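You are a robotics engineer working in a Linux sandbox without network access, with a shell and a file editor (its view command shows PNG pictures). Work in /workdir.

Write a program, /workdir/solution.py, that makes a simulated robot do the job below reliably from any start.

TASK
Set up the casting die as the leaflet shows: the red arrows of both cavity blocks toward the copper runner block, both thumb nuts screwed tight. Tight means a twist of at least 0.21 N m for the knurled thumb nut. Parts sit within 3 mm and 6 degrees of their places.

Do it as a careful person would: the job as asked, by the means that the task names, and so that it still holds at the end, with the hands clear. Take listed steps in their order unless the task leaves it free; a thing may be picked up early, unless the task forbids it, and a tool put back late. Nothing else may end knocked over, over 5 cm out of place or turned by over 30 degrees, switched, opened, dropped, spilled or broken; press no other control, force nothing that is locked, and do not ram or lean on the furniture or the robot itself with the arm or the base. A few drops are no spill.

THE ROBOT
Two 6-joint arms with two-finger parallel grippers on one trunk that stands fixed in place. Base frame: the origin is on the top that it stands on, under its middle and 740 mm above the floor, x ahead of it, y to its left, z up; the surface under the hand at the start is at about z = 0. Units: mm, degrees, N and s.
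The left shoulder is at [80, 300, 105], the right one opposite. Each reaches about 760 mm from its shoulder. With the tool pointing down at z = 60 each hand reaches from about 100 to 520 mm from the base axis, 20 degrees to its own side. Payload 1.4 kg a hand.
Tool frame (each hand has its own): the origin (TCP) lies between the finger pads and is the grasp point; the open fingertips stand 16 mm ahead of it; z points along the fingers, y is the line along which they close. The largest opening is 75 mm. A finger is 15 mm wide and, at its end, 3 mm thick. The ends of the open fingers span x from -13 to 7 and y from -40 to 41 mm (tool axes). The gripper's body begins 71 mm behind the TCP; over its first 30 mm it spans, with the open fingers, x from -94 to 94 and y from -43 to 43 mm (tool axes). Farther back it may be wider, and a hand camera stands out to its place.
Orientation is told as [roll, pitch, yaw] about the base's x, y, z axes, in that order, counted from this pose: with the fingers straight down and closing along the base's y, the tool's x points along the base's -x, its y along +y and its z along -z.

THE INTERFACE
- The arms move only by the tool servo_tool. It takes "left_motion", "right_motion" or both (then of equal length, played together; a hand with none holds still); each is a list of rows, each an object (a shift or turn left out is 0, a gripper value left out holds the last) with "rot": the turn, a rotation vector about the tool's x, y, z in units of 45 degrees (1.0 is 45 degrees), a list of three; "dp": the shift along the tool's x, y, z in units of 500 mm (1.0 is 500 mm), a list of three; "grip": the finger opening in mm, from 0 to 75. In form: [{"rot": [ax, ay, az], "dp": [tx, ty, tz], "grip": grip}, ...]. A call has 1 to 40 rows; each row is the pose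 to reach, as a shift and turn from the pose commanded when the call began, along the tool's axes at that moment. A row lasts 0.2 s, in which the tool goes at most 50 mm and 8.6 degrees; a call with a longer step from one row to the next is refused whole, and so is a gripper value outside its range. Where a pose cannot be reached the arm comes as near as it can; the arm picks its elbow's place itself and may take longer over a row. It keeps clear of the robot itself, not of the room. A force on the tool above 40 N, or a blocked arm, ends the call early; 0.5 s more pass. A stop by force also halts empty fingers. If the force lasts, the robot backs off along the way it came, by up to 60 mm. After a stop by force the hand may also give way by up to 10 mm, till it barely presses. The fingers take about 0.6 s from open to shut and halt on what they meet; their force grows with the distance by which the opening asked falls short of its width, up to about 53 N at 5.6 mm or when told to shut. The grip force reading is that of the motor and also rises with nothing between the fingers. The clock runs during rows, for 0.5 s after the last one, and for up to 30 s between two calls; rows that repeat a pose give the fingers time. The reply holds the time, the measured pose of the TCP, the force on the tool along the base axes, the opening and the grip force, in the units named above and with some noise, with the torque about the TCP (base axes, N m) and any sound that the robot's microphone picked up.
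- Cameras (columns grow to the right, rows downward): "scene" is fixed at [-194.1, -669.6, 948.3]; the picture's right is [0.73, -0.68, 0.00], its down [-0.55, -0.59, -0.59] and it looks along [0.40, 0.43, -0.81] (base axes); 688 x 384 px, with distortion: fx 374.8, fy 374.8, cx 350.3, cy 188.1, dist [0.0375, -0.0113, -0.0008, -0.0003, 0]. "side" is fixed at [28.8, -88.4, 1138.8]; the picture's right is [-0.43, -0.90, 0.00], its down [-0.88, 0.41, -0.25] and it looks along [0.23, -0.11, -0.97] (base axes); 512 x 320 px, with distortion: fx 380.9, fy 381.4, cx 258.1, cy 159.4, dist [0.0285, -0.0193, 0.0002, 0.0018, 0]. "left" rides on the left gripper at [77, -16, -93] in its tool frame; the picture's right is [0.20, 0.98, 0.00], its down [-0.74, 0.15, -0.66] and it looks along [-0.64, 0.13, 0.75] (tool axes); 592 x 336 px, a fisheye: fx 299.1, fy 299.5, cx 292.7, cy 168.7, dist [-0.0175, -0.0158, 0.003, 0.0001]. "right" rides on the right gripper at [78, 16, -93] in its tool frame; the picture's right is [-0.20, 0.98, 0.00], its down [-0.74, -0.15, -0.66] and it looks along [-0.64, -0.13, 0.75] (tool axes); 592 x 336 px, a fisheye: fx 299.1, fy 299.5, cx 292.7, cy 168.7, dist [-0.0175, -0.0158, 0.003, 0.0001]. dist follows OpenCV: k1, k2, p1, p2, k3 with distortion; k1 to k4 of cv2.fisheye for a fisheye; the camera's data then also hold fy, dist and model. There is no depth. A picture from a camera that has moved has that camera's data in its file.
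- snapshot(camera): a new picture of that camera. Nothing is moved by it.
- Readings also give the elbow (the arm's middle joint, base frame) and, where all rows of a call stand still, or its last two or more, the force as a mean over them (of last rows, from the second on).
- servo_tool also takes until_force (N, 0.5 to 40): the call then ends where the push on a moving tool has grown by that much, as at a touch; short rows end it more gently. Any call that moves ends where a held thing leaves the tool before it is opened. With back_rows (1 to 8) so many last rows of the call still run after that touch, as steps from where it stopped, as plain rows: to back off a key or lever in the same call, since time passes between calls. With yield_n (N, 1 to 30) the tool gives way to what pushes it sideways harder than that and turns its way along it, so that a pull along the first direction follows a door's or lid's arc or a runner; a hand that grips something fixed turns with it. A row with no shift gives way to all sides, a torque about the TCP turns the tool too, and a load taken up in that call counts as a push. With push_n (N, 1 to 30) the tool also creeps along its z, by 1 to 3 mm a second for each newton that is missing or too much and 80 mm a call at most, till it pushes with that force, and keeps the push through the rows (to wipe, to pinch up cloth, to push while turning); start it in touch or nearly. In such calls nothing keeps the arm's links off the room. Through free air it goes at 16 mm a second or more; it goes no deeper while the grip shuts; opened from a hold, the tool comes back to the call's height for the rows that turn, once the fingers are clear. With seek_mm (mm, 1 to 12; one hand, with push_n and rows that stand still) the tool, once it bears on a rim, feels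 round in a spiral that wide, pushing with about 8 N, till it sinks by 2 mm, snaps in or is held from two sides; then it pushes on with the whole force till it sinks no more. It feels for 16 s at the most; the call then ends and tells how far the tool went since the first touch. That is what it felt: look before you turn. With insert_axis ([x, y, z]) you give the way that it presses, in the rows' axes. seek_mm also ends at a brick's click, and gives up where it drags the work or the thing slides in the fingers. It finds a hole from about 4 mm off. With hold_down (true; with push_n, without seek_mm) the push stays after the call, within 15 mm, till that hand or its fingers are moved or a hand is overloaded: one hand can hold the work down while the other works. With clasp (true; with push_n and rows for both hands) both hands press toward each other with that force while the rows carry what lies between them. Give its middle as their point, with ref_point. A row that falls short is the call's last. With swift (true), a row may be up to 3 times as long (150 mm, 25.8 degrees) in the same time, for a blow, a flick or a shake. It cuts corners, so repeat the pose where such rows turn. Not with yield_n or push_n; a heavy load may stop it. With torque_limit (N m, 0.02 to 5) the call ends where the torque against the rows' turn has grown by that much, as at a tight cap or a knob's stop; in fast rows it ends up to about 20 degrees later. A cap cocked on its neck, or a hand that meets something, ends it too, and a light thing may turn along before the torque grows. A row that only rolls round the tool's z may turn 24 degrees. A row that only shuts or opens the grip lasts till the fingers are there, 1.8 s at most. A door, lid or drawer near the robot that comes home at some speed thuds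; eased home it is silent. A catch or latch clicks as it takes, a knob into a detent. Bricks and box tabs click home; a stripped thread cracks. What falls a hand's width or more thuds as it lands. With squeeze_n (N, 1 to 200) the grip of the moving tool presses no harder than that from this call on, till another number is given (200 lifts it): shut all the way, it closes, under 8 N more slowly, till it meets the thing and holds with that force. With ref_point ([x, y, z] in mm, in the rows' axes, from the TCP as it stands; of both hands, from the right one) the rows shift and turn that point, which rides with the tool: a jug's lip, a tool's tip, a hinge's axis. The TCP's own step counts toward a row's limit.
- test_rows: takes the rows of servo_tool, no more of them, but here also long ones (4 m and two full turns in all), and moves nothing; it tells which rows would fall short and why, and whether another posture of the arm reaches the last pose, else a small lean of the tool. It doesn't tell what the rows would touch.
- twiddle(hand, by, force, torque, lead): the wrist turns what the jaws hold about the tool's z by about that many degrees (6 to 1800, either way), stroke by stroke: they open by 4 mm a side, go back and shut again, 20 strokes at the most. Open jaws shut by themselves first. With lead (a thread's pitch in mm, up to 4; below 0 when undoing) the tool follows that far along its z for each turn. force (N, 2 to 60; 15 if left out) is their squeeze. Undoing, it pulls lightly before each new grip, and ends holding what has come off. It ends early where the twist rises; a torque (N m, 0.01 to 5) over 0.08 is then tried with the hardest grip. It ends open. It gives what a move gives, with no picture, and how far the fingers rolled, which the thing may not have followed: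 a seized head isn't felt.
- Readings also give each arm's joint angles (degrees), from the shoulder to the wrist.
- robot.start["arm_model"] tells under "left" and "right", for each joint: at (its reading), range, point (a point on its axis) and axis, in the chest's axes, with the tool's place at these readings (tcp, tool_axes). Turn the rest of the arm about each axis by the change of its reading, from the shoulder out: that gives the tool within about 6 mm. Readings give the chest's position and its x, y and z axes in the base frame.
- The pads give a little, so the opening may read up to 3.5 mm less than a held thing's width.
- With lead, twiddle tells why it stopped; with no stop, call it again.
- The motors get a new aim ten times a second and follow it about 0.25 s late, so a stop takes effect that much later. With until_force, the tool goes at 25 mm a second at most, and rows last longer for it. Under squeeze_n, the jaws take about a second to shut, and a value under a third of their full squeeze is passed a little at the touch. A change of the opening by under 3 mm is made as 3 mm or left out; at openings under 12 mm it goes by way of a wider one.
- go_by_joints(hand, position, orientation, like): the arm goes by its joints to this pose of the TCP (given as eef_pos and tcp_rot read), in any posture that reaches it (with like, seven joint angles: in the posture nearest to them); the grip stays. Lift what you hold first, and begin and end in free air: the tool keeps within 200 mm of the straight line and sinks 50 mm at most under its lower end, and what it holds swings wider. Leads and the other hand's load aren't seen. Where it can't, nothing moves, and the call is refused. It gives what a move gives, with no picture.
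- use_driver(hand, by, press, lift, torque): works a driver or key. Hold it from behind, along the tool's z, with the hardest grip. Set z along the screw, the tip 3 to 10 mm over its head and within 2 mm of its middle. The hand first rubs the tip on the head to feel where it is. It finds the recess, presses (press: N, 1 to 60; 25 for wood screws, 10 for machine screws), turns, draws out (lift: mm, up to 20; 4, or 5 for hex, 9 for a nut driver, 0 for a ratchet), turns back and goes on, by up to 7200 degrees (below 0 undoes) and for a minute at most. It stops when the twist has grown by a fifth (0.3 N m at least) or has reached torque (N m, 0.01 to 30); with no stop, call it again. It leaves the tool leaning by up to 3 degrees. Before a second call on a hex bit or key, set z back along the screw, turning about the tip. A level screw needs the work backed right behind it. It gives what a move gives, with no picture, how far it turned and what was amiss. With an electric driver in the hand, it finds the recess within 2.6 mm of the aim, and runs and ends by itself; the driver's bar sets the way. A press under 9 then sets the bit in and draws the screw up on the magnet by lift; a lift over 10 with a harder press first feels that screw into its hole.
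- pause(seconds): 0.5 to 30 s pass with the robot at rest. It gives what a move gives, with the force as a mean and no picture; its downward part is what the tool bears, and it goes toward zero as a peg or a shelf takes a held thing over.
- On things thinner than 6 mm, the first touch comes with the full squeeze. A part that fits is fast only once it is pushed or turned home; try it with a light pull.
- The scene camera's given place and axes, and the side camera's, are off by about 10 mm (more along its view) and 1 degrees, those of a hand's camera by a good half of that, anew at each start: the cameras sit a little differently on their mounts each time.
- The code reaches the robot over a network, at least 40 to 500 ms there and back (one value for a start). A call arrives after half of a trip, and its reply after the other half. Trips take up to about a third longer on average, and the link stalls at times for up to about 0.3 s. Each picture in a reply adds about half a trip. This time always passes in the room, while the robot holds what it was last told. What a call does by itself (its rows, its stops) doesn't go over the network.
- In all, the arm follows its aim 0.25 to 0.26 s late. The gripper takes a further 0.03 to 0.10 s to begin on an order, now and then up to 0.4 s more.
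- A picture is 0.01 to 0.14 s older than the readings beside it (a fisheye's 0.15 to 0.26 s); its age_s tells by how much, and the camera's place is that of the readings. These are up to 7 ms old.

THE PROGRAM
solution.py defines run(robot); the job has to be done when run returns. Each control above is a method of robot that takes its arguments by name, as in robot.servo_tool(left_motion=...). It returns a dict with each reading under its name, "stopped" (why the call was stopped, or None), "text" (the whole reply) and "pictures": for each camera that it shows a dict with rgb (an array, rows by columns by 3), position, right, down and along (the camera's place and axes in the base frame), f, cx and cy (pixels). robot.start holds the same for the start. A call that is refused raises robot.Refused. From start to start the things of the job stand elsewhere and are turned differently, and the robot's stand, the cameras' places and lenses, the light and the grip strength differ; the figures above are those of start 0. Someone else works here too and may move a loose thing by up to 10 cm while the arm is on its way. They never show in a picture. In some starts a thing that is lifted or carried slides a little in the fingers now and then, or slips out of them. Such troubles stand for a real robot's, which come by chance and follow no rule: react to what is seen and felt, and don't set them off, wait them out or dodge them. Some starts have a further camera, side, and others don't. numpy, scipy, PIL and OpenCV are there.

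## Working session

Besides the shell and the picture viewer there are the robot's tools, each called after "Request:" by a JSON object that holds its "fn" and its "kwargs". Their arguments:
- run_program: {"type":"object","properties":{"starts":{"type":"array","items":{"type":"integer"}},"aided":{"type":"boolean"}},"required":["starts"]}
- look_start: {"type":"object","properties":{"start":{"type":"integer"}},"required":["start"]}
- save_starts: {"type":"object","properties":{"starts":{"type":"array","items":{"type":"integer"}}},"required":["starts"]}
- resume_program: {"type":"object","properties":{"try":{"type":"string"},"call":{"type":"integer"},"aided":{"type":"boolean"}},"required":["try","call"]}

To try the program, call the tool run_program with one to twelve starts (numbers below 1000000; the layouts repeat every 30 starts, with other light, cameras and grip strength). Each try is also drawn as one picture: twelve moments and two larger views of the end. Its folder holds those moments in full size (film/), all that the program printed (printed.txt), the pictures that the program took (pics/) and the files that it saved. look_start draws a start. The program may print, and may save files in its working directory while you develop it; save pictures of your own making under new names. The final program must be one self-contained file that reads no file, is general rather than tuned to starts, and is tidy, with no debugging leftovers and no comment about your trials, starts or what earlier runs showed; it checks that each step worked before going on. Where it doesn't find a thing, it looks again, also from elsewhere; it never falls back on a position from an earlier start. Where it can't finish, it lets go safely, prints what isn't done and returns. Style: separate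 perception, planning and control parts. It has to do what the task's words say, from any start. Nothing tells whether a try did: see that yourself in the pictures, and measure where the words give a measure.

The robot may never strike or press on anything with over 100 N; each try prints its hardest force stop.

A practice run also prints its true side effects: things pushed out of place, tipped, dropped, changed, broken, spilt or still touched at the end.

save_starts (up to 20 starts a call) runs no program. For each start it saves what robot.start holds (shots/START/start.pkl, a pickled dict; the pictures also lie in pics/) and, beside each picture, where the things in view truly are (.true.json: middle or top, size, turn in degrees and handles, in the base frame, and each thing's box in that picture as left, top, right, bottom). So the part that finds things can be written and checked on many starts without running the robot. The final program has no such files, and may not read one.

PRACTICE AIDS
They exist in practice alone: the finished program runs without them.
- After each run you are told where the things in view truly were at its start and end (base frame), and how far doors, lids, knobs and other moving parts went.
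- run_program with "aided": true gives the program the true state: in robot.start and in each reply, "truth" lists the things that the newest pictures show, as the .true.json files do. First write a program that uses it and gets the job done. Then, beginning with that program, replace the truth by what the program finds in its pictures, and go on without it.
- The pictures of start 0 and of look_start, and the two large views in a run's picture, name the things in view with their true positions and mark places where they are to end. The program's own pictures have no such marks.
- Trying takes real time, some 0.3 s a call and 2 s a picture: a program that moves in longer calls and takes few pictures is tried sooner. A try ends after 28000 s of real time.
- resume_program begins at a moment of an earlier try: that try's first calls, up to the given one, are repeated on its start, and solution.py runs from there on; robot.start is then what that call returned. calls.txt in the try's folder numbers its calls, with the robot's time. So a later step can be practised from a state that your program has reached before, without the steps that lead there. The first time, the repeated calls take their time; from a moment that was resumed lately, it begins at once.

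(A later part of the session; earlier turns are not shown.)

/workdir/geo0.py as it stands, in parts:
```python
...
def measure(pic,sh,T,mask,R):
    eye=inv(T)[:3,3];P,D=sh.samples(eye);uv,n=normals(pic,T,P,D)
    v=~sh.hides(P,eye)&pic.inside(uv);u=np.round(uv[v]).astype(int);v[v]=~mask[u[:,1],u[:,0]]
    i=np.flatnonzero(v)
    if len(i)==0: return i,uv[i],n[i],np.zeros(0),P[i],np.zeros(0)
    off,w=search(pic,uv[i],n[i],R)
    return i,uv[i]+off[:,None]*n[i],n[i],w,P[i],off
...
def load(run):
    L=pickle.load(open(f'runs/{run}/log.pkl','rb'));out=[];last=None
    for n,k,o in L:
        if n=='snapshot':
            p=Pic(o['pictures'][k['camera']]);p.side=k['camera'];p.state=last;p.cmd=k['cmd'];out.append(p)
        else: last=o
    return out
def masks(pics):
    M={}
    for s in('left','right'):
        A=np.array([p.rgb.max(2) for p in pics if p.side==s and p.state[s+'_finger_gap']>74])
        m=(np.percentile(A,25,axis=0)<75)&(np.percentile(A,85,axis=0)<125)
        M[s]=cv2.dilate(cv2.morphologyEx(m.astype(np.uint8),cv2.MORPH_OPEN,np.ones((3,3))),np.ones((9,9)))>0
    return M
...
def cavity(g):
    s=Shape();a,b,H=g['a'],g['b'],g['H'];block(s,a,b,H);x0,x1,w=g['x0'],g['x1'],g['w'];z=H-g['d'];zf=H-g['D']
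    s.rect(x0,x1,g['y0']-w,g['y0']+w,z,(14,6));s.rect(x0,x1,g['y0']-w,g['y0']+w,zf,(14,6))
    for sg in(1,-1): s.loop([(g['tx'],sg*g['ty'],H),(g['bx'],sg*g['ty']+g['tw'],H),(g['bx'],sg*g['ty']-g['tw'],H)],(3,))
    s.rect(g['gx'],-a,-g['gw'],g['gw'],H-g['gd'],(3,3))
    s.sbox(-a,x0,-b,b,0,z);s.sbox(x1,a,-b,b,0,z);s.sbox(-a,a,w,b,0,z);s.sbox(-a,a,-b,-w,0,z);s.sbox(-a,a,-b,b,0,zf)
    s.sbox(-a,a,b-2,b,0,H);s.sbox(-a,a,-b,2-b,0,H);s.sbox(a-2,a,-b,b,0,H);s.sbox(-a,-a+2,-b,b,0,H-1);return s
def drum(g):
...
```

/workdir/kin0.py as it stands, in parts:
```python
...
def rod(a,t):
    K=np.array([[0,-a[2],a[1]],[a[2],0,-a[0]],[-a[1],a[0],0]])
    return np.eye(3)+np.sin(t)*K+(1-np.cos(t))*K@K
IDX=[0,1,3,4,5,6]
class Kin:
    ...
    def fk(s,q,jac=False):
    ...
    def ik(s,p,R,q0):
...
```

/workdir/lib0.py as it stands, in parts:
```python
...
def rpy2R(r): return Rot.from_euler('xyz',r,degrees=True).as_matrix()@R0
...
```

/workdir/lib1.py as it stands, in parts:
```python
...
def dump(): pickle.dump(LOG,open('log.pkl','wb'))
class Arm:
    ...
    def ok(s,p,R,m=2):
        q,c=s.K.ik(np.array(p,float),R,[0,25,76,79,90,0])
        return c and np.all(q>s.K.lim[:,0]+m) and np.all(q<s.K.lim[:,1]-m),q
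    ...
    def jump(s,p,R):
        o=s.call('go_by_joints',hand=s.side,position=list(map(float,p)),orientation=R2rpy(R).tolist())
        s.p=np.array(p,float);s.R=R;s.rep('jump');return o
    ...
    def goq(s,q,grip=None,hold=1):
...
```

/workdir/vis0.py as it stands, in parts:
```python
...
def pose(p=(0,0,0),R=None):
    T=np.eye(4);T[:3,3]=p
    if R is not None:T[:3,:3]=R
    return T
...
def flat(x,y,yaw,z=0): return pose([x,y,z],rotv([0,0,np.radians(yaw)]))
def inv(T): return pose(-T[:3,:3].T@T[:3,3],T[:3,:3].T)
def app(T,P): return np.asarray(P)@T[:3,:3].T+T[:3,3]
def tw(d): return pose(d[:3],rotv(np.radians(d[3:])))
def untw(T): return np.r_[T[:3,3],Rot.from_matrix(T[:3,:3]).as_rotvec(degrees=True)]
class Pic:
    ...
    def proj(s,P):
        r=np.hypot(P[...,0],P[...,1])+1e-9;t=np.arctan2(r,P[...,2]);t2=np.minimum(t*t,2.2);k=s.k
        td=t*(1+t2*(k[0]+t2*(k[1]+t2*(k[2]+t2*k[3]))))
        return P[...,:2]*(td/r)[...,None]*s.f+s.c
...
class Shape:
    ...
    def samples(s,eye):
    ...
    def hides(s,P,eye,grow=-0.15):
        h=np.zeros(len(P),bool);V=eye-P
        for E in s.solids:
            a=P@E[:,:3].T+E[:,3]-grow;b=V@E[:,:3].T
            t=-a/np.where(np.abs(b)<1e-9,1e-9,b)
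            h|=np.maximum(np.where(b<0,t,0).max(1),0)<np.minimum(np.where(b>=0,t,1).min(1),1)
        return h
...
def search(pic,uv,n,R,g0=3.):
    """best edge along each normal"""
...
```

View /workdir/v/a.png

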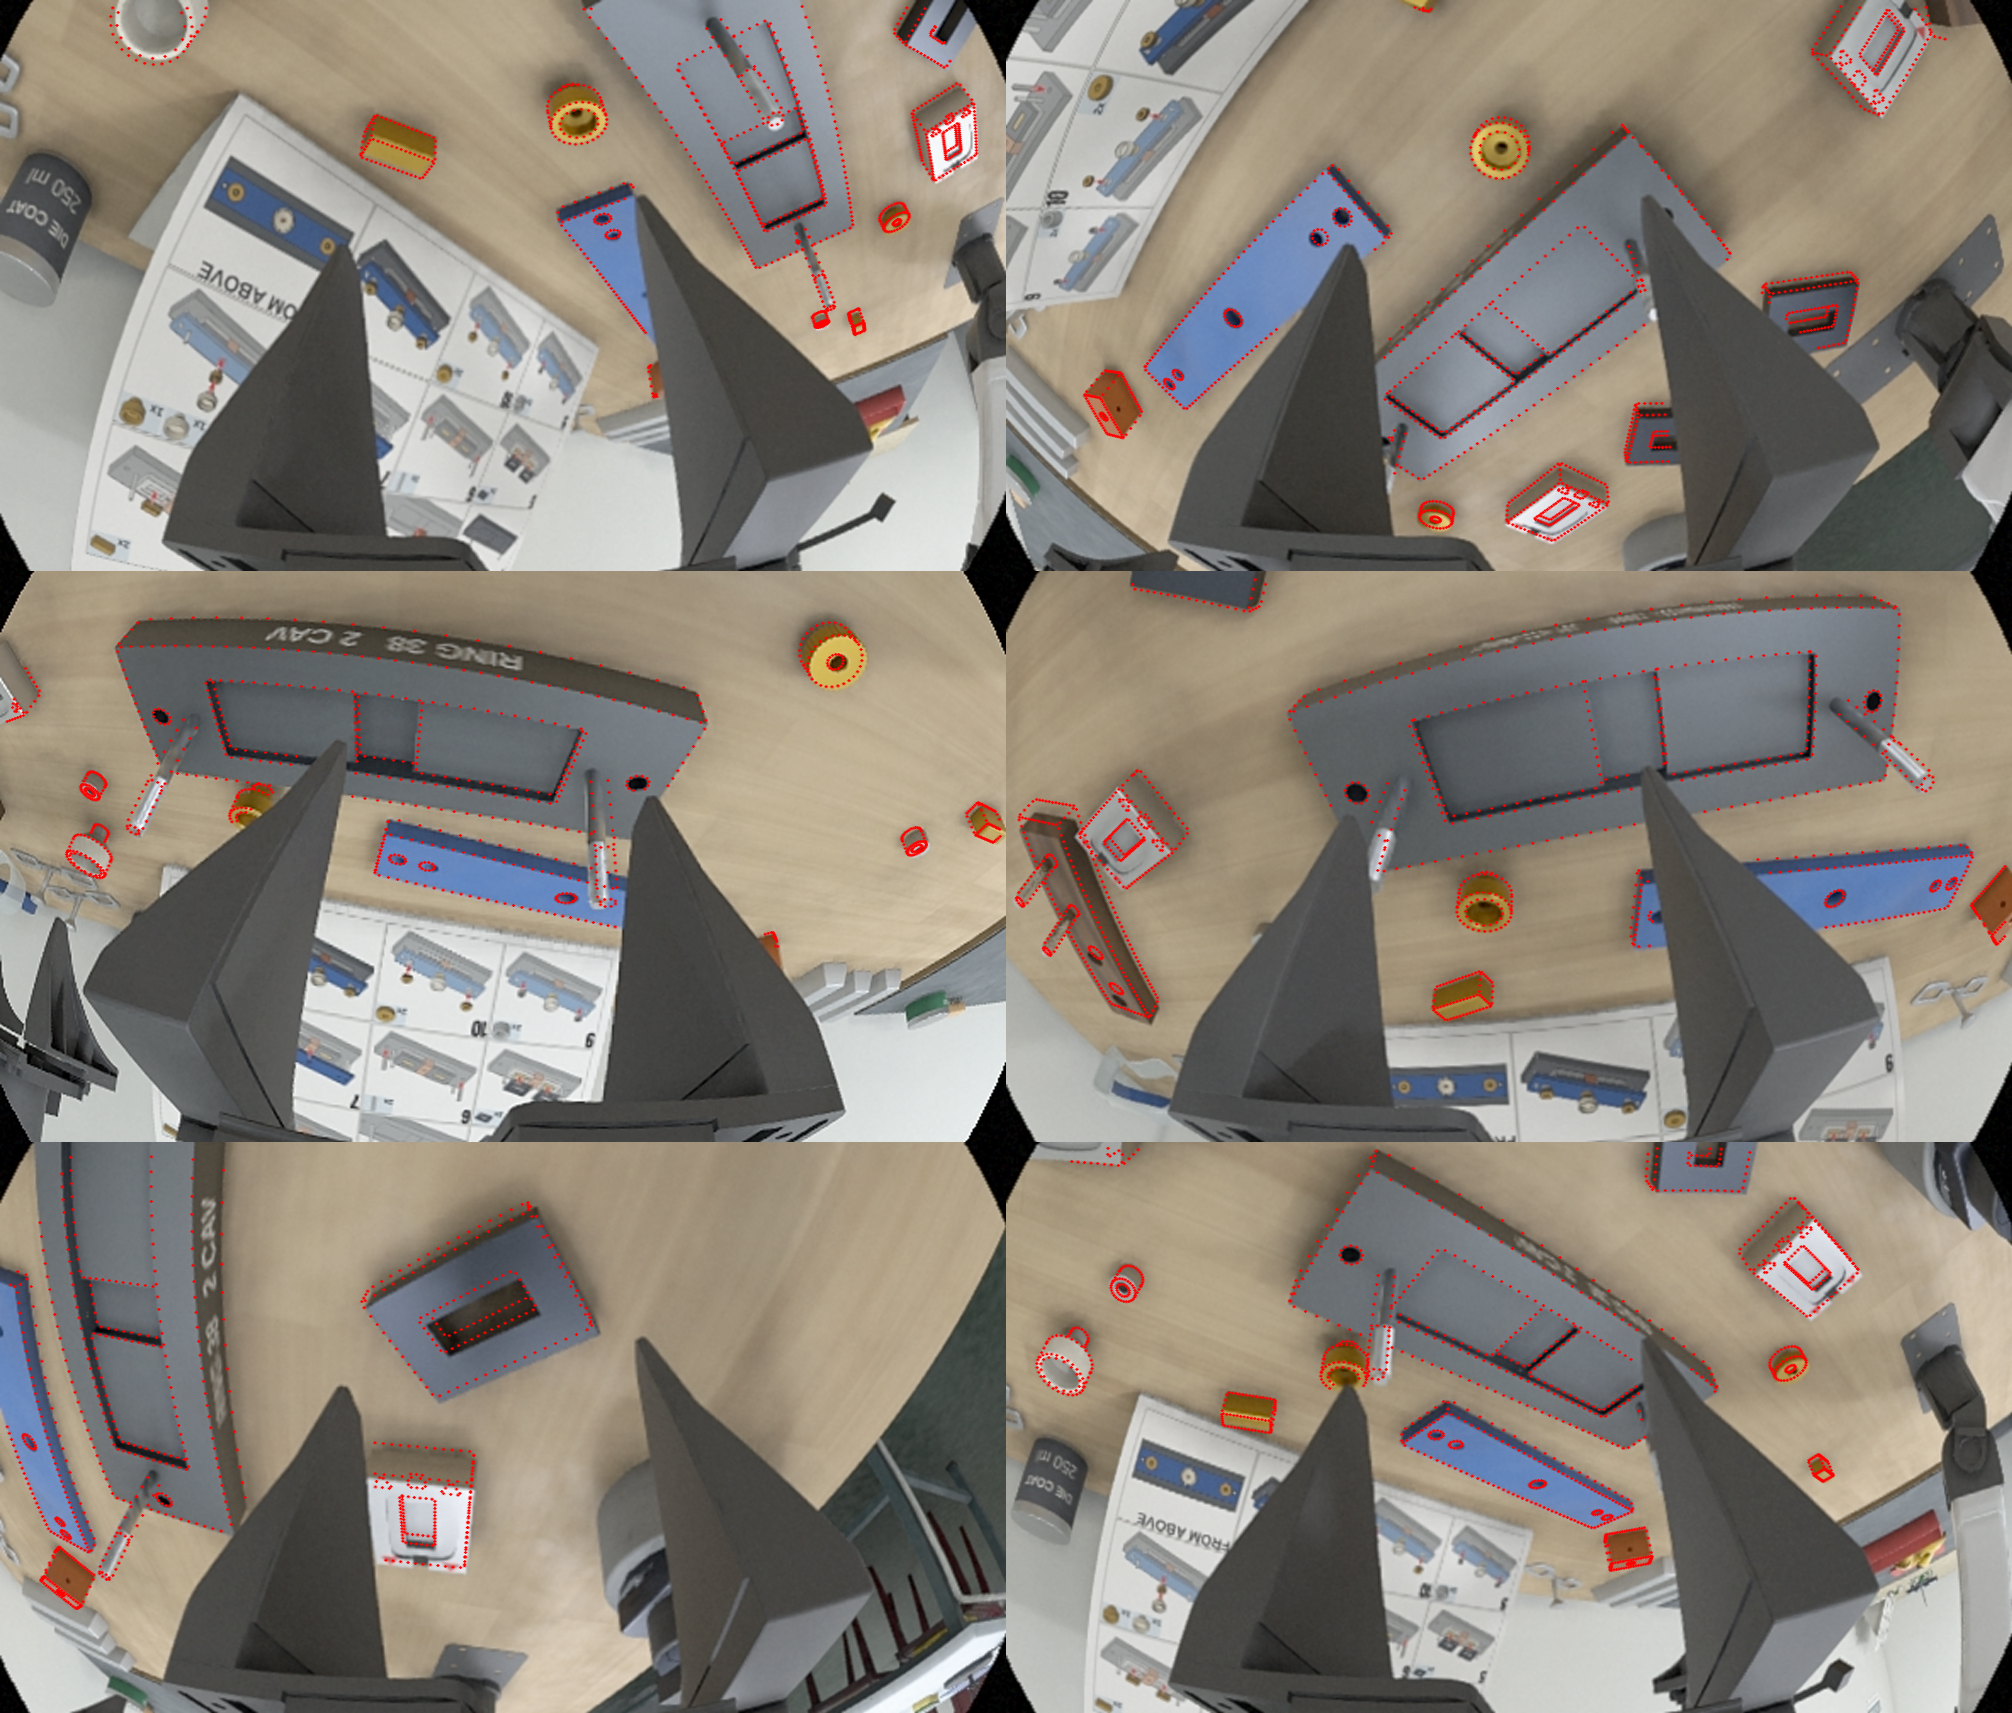

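```bash
cd /workdir; sed -i "s/s.rect(g\['gx'\],-a,/s.rect(g['gx'],a,/; s/s.sbox(a-2,a,-b,b,0,H);s.sbox(-a,-a+2,-b,b,0,H-1)/s.sbox(a-2,a,-b,b,0,H-1);s.sbox(-a,-a+2,-b,b,0,H)/" geo0.py
cat > bundle0.py <<'E'
from geo0 import *
import scipy.sparse as sp
FN={'bol':bolster,'plate':plate,'copper':copper,'core':core,'cover':cover,'cavity':cavity,'washer':drum,'nut':drum,'bush':drum,'cone':drum,'stand':stand}
def bundle(cams,G,OB,M,fixed,Rs,maxd=420):
    names=[(k,n) for k in G for n in G[k] if (k,n) not in fixed]
    for R in Rs:
        S={k:FN[k](G[k]) for k in G}
        Sd={(k,n):FN[k](dict(G[k],**{n:G[k][n]+.01})) for k,n in names}
        nc=6*len(cams);no=3*len(OB);N=nc+no+len(names);blocks=[]
        for ci,p in enumerate(cams):
            eyeW=inv(p.Tc)[:3,3]
            for oi,(k,x) in enumerate(OB):
                W=flat(*x);T=p.Tc@W;eye=inv(T)[:3,3]
                if np.linalg.norm(eye)>maxd: continue
                i,q,n,w,P,off=measure(p,S[k],T,M[p.side],R)
                if len(i)<8: continue
                Pw=app(W,P);hid=np.zeros(len(P),bool)
                for oj,(k2,x2) in enumerate(OB):
                    if oj!=oi and k2 in('bol','stand'): Wi=inv(flat(*x2));hid|=S[k2].hides(app(Wi,Pw),app(Wi,eyeW))
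                w=w*~hid
                f=lambda T,P:((p.proj(app(T,P))-q)*n).sum(1)
                r=f(T,P);cols=[];J=[]
                for j in range(6): J.append((f(tw(np.eye(6)[j]*.01)@T,P)-r)/.01);cols.append(6*ci+j)
                for j in range(3): J.append((f(p.Tc@flat(*(x+np.eye(3)[j]*.01)),P)-r)/.01);cols.append(nc+3*oi+j)
                for j,kn in enumerate(names):
                    if kn[0]==k: J.append((f(T,Sd[kn].samples(eye)[0][i])-r)/.01);cols.append(nc+no+j)
                blocks.append((np.array(cols),np.array(J).T,r,w))
        dx=np.zeros(N)
        for it in range(6):
            H=np.diag(np.r_[np.full(nc,.01),np.full(no,.05),np.full(len(names),.05)]);H[nc:nc+3,nc:nc+3]+=np.eye(3)*1e6;b=np.zeros(N)
            for cols,J,r,w in blocks:
                e=r+J@dx[cols];ww=w/(1+(e/(R/6))**2)
                H[np.ix_(cols,cols)]+=J.T@(J*ww[:,None]);b[cols]-=J.T@(ww*r)
            dx=np.linalg.solve(H,b)
        for ci,p in enumerate(cams): p.Tc=tw(dx[6*ci:6*ci+6])@p.Tc
        for oi,o in enumerate(OB): o[1]=o[1]+dx[nc+3*oi:nc+3*oi+3]
        for j,(k,n) in enumerate(names): G[k][n]+=dx[nc+no+j]
        e=np.concatenate([(r+J@dx[c])[w>.2] for c,J,r,w in blocks]);print(R,'med',np.median(np.abs(e)),len(e),flush=True)
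    sd=np.sqrt(np.diag(np.linalg.inv(H)))[nc+no:]*.4
    for k in G: print(k,' '.join(f"{n}={G[k][n]:.2f}"+(f"({sd[names.index((k,n))]:.2f})" if (k,n) in names else '') for n in G[k]))
    for o in OB: print(o)
E
cat > t4.py <<'E'
from bundle0 import *
pics=load('006_start1');M=masks(pics);pics=pics[18:]+load('005_start1')
Tc,G,OB=pickle.load(open('v/state.pkl','rb'))
G['cavity'].update(tx=34,bx=26,gx=26);G['bol'].update(sx=98)
for p,T in zip(pics,Tc): p.Tc=T
cams=[p for p in pics if p.Tc is not None]
fixed={('bol','a'),('cone','zs'),('bush','zs'),('stand','zt')}
bundle(cams,G,OB,M,fixed,(6,5,4,4,3,3,2,2,2))
pickle.dump(([p.Tc for p in pics],G,OB),open('v/state2.pkl','wb'))
E
time python3 t4.py
```

```text
6 med 0.20728891937402438 49206
5 med 0.17566531964425233 49595
4 med 0.16460219193178366 49801
4 med 0.16331631754397885 49710
3 med 0.1582329976691465 49641
3 med 0.15736358069282252 49632
2 med 0.15265124008455683 49419
2 med 0.1520827125153285 49403
2 med 0.1521180519184268 49403
bol H=21.22(0.02) a=135.00 b=45.04(0.01) pa=84.68(0.02) pb=25.32(0.01) pd=5.62(0.02) ca=14.27(0.01) cd=11.39(0.03) hx=119.98(0.03) hr=4.69(0.02) sx=96.96(0.02) sz=89.42(0.04) sr=3.87(0.01) sr2=3.63(0.02) tz=61.79(0.04)
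plate H=11.24(0.02) a=132.27(0.03) b=26.11(0.01) hx=120.21(0.04) hr=4.86(0.02) sx=97.20(0.03) sr=4.38(0.02) cr=7.76(0.02)
copper a=14.09(0.07) b=25.02(0.06) H=36.45(0.08) r=3.91(0.10)
core a=18.47(0.03) b=7.56(0.02) H=16.73(0.04)
cover a=34.45(0.02) b=24.84(0.01) H=10.96(0.03) x0=-18.92(0.04) x1=18.93(0.04) w=7.97(0.02)
cavity a=35.12(0.02) b=24.86(0.02) H=19.07(0.04) x0=-18.89(0.05) x1=18.84(0.05) y0=-0.01(0.03) w=7.90(0.02) d=2.27(0.04) D=7.44(0.05) tx=33.00(0.12) bx=25.37(0.07) ty=16.50(0.05) tw=6.25(0.13) gx=25.42(0.09) gw=4.27(0.08) gd=2.17(0.08)
washer r=9.80(0.03) ri=3.83(0.04) H=10.68(0.08) z0=-0.15(0.10)
nut r=14.64(0.02) ri=4.22(0.03) H=13.24(0.05) z0=4.69(0.08)
bush r=13.72(0.01) ri=8.91(0.02) H=22.67(0.03) z0=11.54(0.05) rs=6.83(0.04) zs=9.00
cone r=20.77(0.04) ri=16.91(0.06) H=35.15(0.12) z0=20.22(0.14) rs=8.36(0.10) zs=9.00
stand a=26.00(1.79) b=110.00(1.79) H=22.00(1.79) y1=-75.00(1.79) y2=-25.00(1.79) y3=25.00(1.79) y4=75.00(1.79) r1=5.50(1.79) r2=7.50(1.79) rt=4.00(1.79) rp=5.00(1.79) zt=64.00
['bol', array([285., -60., -90.])]
['copper', array([484.32, 274.36,  46.71])]
['cavity', array([136.23,  30.93,  98.9 ])]
['core', array([241.33, 357.46, -87.37])]
['cover', array([ 132.73,  -85.68, -136.28])]
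['washer', array([288.87, 301.77,  77.99])]
['cavity', array([ 273.85, -347.52,  -77.07])]
['core', array([ 453.94, -184.01,  -73.06])]
['cover', array([ 151.85, -212.7 ,   53.98])]
['washer', array([ 377.17, -293.79,  -66.02])]
['plate', array([422.05,  65.62,  81.41])]
['bush', array([ 366.9 , -143.93,   50.  ])]
['cone', array([ 450.45, -329.3 ,  121.05])]
['nut', array([191.26, 121.24, -99.99])]
['nut', array([ 151., -487.,   11.])]
['stand', array([ 333.7, -470.3, -114. ])]
real	0m15.136s
user	0m15.092s
sys	0m0.287s
```

```bash
cd /workdir; cat > t5.py <<'E'
import vis0,geo0,bundle0,sys
from bundle0 import *
gam=float(sys.argv[1]);blur=float(sys.argv[2])
def search2(pic,uv,n,R,g0=3.):
    off,w=search(pic,uv,n,R,g0)
    if not hasattr(pic,'lin'):
        pic.lin=((pic.rgb.astype(np.float32))/255)**gam
        if blur: pic.lin=cv2.GaussianBlur(pic.lin,(0,0),blur)
    s=np.arange(-2.5,2.51,.5);t=np.c_[-n[:,1],n[:,0]];prof=0
    for k in(-1,0,1):
        q=(uv+k*t+off[:,None]*n)[:,None]+s[None,:,None]*n[:,None]
        prof=prof+cv2.remap(pic.lin,q[...,0].astype(np.float32),q[...,1].astype(np.float32),cv2.INTER_CUBIC,borderMode=cv2.BORDER_REPLICATE)/3
    d=prof[:,2:]-prof[:,:-2];g=(d*d[:,4:5]).sum(2);g=np.maximum(g,0)**2;s=s[1:-1]
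    o=np.zeros(len(g))
    for it in range(3):
        k=g*np.exp(-.5*((s-o[:,None])/1.3)**2);o=(k*s).sum(1)/(k.sum(1)+1e-20)
    return off+o,w
geo0.search=search2
pics=load('006_start1');M=masks(pics);pics=pics[18:]+load('005_start1')
Tc,G,OB=pickle.load(open('v/state2.pkl','rb'))
for p,T in zip(pics,Tc): p.Tc=T
cams=[p for p in pics if p.Tc is not None]
fixed={('bol','hx'),('cone','zs'),('bush','zs'),('stand','zt')};G['bol']['hx']=120
bundle(cams,G,OB[:-1],M,fixed,(2,2,2))
E
for a in "1 0" "2.2 0"; do echo $a; python3 t5.py $a | head -13; done
```

```text
1 0
2 med 0.14176109549063431 49393
2 med 0.1417938598374036 49312
2 med 0.14165023771528773 49329
bol H=21.46(0.02) a=135.03(0.03) b=45.04(0.01) pa=84.73(0.02) pb=25.35(0.01) pd=5.79(0.02) ca=14.31(0.01) cd=11.65(0.03) hx=120.00 hr=4.90(0.01) sx=96.98(0.02) sz=89.59(0.04) sr=3.81(0.01) sr2=3.65(0.02) tz=61.96(0.05)
plate H=11.48(0.02) a=132.26(0.04) b=26.11(0.01) hx=120.18(0.04) hr=5.01(0.02) sx=97.17(0.04) sr=4.53(0.02) cr=7.92(0.02)
copper a=14.08(0.07) b=25.05(0.06) H=36.66(0.08) r=4.11(0.10)
core a=18.57(0.03) b=7.62(0.02) H=17.06(0.04)
cover a=34.48(0.02) b=24.86(0.01) H=11.22(0.03) x0=-18.99(0.04) x1=19.01(0.04) w=8.01(0.02)
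cavity a=35.05(0.02) b=24.81(0.02) H=19.24(0.04) x0=-18.94(0.05) x1=18.86(0.05) y0=-0.03(0.03) w=7.93(0.02) d=2.23(0.04) D=7.56(0.05) tx=33.16(0.12) bx=25.56(0.08) ty=16.50(0.05) tw=6.06(0.13) gx=25.34(0.09) gw=4.33(0.08) gd=2.24(0.08)
washer r=9.76(0.03) ri=4.07(0.04) H=10.84(0.08) z0=-0.09(0.10)
nut r=14.66(0.02) ri=4.40(0.03) H=13.48(0.05) z0=4.60(0.08)
bush r=13.76(0.01) ri=9.12(0.02) H=22.88(0.03) z0=11.56(0.05) rs=7.00(0.04) zs=9.00
cone r=20.70(0.04) ri=17.04(0.06) H=35.35(0.12) z0=20.36(0.14) rs=8.35(0.11) zs=9.00
2.2 0
2 med 0.14490054173938127 49393
2 med 0.1440505163916809 48997
2 med 0.14447163747933472 49161
bol H=22.09(0.02) a=135.06(0.03) b=45.01(0.01) pa=84.81(0.02) pb=25.43(0.01) pd=6.30(0.02) ca=14.50(0.01) cd=12.54(0.03) hx=120.00 hr=5.25(0.01) sx=97.02(0.02) sz=90.04(0.04) sr=3.72(0.01) sr2=3.77(0.02) tz=62.50(0.05)
plate H=12.07(0.02) a=132.15(0.04) b=26.03(0.01) hx=120.10(0.04) hr=5.31(0.02) sx=97.09(0.04) sr=4.82(0.02) cr=8.23(0.02)
copper a=14.05(0.07) b=25.06(0.06) H=37.09(0.08) r=4.61(0.10)
core a=18.69(0.03) b=7.70(0.02) H=17.58(0.04)
cover a=34.56(0.02) b=24.92(0.01) H=11.79(0.03) x0=-19.19(0.04) x1=19.20(0.04) w=8.19(0.02)
cavity a=34.91(0.02) b=24.67(0.02) H=19.69(0.04) x0=-19.05(0.05) x1=18.97(0.05) y0=-0.04(0.02) w=8.02(0.02) d=2.20(0.04) D=8.00(0.05) tx=33.35(0.12) bx=25.43(0.08) ty=16.48(0.05) tw=6.22(0.13) gx=25.10(0.09) gw=4.55(0.08) gd=2.35(0.08)
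washer r=9.67(0.03) ri=4.51(0.04) H=11.29(0.08) z0=0.10(0.10)
nut r=14.58(0.02) ri=4.71(0.03) H=14.02(0.05) z0=4.44(0.10)
bush r=13.84(0.01) ri=9.46(0.02) H=23.34(0.03) z0=11.91(0.05) rs=7.05(0.04) zs=9.00
cone r=20.60(0.04) ri=17.23(0.06) H=35.66(0.12) z0=20.72(0.14) rs=8.29(0.11) zs=9.00
```

```bash
cd /workdir; sed -i 's/^bundle(cams,G,OB\[:-1\],M,fixed,(2,2,2))/bundle(cams,G,OB[:-1],M,fixed,(2,2,2));pickle.dump(([p.Tc for p in pics],G,OB),open("v\/state3.pkl","wb"))/' t5.py; python3 t5.py 2.2 0 >/dev/null
cat > t6.py <<'E'
from geo0 import *
from kin0 import *
from lib0 import rpy2R
pics=load('006_start1');pics=pics[18:]
Tc,G,OB=pickle.load(open('v/state3.pkl','rb'))
st=pickle.load(open('shots/1/start.pkl','rb'))
for side in('left','right'):
    K=Kin(st,side);D=[]
    c=st['pictures'][side];Tt=pose(st[side+'_eef_pos'],rpy2R(st[side+'_tcp_rot']));X=inv(Tt)@Pic(c).T
    prev=None
    for p,T in zip(pics,Tc):
        if p.side!=side: continue
        q=np.array(p.state[side+'_joint angles'])[IDX];Tt=p.T@inv(X)
        q,_=K.ik(Tt[:3,3],Tt[:3,:3],q);qc,_=K.ik(p.cmd[1],p.cmd[2],q)
        if T is not None and prev is not None: D.append((q,np.sign(q-prev),inv(T),qc-q))
        prev=q
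    def grav(q):
        # torque of point masses on each joint
        R=np.eye(3);t=np.zeros(3);A=[];P=[]
        for i in range(6):
            A.append(R@K.ax[i]);P.append(R@K.pt[i]+t)
            Ri=rod(K.ax[i],np.radians(q[i]-K.at[i]));t=t+R@(K.pt[i]-Ri@K.pt[i]);R=R@Ri
        tcp=R@K.p0+t;Rt=R@K.R0
        ms=[(1,1.4,(P[1]+P[2])/2),(2,1.0,(P[2]+P[3])/2),(3,.45,P[3]),(4,.4,P[4]),(5,.9,tcp+Rt@[-40,0,-100])]
        return np.array([sum(m*9.81*np.cross(c-P[j],[0,0,-1])@A[j]/1000 for l,m,c in ms if l>=j) for j in range(6)])
    TAU=[grav(d[0]) for d in D];print(side,len(D),'tau',np.mean(TAU,0),np.std(TAU,0))
    def res(x,use):
        x=x*use;out=[]
        for (q,dirn,T,e),tau in zip(D,TAU):
            qq=q+x[:6]+x[12:18]*tau+x[18:24]*dirn+x[24:30]*np.tanh(tau/.05)+x[36:42]*(q-60)/100
            p,R=K.fk(qq);Tm=tw(x[30:36])@pose(p,R)@X@tw(x[6:12])
            d=untw(inv(X@inv(X))@inv(Tm)@T)
            # error at a point 150 mm ahead of the camera
            out.append(np.r_[app(tw(d),[0,0,170.])-[0,0,170],d[3:]*3])
        return np.array(out)
    for name,groups in [('none',[]),('off+cam',[0,1]),('+flex',[0,1,2]),('+dir',[0,1,3]),('+flex+dir',[0,1,2,3]),('+flex+dir+sign',[0,1,2,3,4]),('+flex+dir+base',[0,1,2,3,5]),('all',[0,1,2,3,4,5,6])]:
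        use=np.zeros(42)
        for g in groups: use[6*g:6*g+6]=1
        r=least_squares(lambda x:np.r_[res(x,use).ravel(),x*.1],np.zeros(42),loss='soft_l1',f_scale=.5)
        e=res(r.x,use);print(name,'rms',1.48*np.median(np.abs(e),0)/[1,1,1,3,3,3]);print('    ',*[r.x[6*g:6*g+6] for g in groups])
E
time python3 t6.py
```

```text
left 29 tau [0.   8.39 5.88 0.42 0.03 0.  ] [0.   2.05 0.17 0.16 0.1  0.01]
none rms [ 3.22 12.79 17.34  2.55  1.45  2.2 ]
    
off+cam rms [1.06 1.09 1.04 0.2  0.38 0.25]
     [ 1.42 -1.05  2.02 -2.6   2.11  0.57] [-0.54  6.68  8.19 -0.47  0.02 -0.36]
+flex rms [1.16 0.51 0.96 0.1  0.3  0.27]
     [ 1.42 -2.31  5.41 -2.79  2.03  0.56] [-0.49  5.33 10.04 -0.43  0.09 -0.37] [-0.    0.11 -0.61  1.4   1.37  4.01]
+dir rms [0.7  1.2  1.07 0.2  0.12 0.16]
     [ 1.42 -1.15  2.03 -2.56  2.15  0.58] [-0.55  6.44  8.66 -0.49 -0.03 -0.38] [-0.09  0.08 -0.02 -0.08 -0.18 -0.25]
+flex+dir rms [0.71 0.41 1.08 0.11 0.11 0.19]
     [ 1.44 -2.32  6.11 -2.95  2.1   0.52] [-0.47  5.77  9.3  -0.46  0.08 -0.4 ] [ 0.    0.12 -0.7   1.33  0.68 -0.37] [-0.08 -0.06 -0.01 -0.04 -0.11 -0.25]
+flex+dir+sign rms [0.73 0.41 1.08 0.1  0.13 0.19]
     [ 1.44 -1.16  3.07 -2.93  2.1   0.52] [-0.47  5.78  9.29 -0.46  0.07 -0.4 ] [-0.    0.12 -0.71  1.33  0.44 -0.01] [-0.08 -0.06 -0.01 -0.04 -0.11 -0.25] [ 0.   -1.16  3.07 -0.02  0.04 -0.07]
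+flex+dir+base rms [0.28 0.22 0.21 0.06 0.05 0.07]
     [ 1.69 -0.14 -0.48 -1.61  1.7  -0.54] [ 0.14  5.63 10.28 -0.43  0.01 -0.73] [-0.    0.03  0.03  0.39  0.41  0.82] [-0.14 -0.03  0.01 -0.04 -0.16 -0.26] [-0.7  -1.02 -3.72  0.18 -0.44  1.26]
all rms [0.3  0.22 0.22 0.08 0.07 0.07]
     [ 1.84 -0.38 -0.19 -2.3   1.   -0.56] [ 0.16  5.53 10.37 -0.38  0.02 -0.73] [ 0.    0.07 -0.01  0.48  2.21  0.02] [-0.17 -0.03 -0.01 -0.04 -0.17 -0.24] [-0.   -0.38 -0.19  0.65  0.04  0.09] [-0.72 -0.91 -4.42  0.32 -0.28  1.33] [ 0.61 -0.26  0.32  0.48  2.43 -0.01]
right 32 tau [ 0.    6.57  5.88  0.37 -0.02 -0.  ] [0.   1.78 0.18 0.18 0.11 0.  ]
none rms [9.21 6.26 5.37 3.04 3.16 2.2 ]
    
off+cam rms [1.07 1.44 1.65 0.29 0.37 0.29]
     [ 1.07 -1.33  2.81 -3.47  0.96  4.73] [ 2.41  3.77 -0.78 -0.61  0.5  -0.74]
+flex rms [0.96 0.81 0.97 0.3  0.31 0.28]
     [ 1.2  -2.56  3.71 -3.02  1.06  4.73] [ 2.37  2.17  1.71 -0.46  0.46 -0.55] [-0.    0.16 -0.25  0.54  1.34  8.19]
+dir rms [1.27 1.19 1.47 0.27 0.2  0.16]
     [ 1.08 -1.37  2.79 -3.45  0.97  4.76] [ 2.39  3.46 -0.64 -0.55  0.5  -0.71] [-0.04  0.01 -0.13 -0.08 -0.16 -0.25]
+flex+dir rms [1.01 0.64 0.91 0.25 0.18 0.14]
     [ 1.22 -2.68  3.25 -3.08  1.07  4.74] [ 2.37  2.41  1.49 -0.48  0.46 -0.53] [-0.    0.17 -0.14  0.36  0.06  4.2 ] [-0.03 -0.04 -0.05 -0.06 -0.2  -0.26]
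+flex+dir+sign rms [1.01 0.63 0.89 0.27 0.15 0.13]
     [ 1.21 -1.34  1.65 -3.38  1.06  4.75] [ 2.37  2.46  1.4  -0.48  0.47 -0.53] [-0.    0.17 -0.15  0.3   0.13  0.03] [-0.03 -0.05 -0.05 -0.06 -0.2  -0.25] [-0.   -1.33  1.65  0.3  -0.02  0.69]
+flex+dir+base rms [0.42 0.19 0.2  0.08 0.08 0.07]
     [ 1.14  0.53  0.37 -2.61  0.36  3.51] [ 1.94  0.64  4.6  -0.29  0.38 -0.34] [0.   0.04 0.02 0.5  1.08 2.65] [-0.12 -0.02 -0.   -0.01 -0.16 -0.25] [-0.56  0.74  0.41  0.23 -1.24 -1.08]
all rms [0.37 0.17 0.23 0.08 0.07 0.05]
     [ 1.1  -0.49  0.61 -2.82  0.78  3.49] [ 1.94  0.67  4.66 -0.34  0.4  -0.34] [ 0.    0.13 -0.14  0.38 -0.54  0.01] [-0.12 -0.02 -0.   -0.02 -0.16 -0.22] [-0.   -0.49  0.61  0.48  0.03  0.24] [-0.54  0.85 -0.24  0.22 -1.24 -1.01] [ 0.13 -1.43 -0.01 -0.52 -1.41 -0.06]
real	1m5.794s
user	1m28.551s
sys	0m0.106s
```

```bash
cd /workdir; cat > solution.py <<'E'
import sys,os
sys.path.insert(0,'/workdir')
from lib1 import *
def run(robot):
    L=Arm(robot,'left');R=Arm(robot,'right')
    L.jump([360,290,130],rpy2R([0,0,0]))
    L.verbose=False
    D=[]
    for p0,yaw in (([330,280,110],0),([420,330,100],-40)):
        q0=L.ok(p0,rpy2R([0,0,yaw]))[1]
        L.goq(q0)
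        s=np.array([1,1,1,-1,1,1.])
        for d in list(np.arange(0,3.01,.15))+list(np.arange(3,-1.01,-.15))+[-1,-1,1,1,-2,-2,2,0,0]:
            L.goq(q0+d*s,hold=0)
            qm=L.K.ik(L.mp,L.mR,L.q)[0]
            D.append(np.r_[d,(qm-q0)*s,L.last['left_contact_force'],L.last['left_ft_torque'],L.last['time_s']])
    np.save('D.npy',D)
    print(np.array(D)[:,:7])
E
```

```text
(no output)
```

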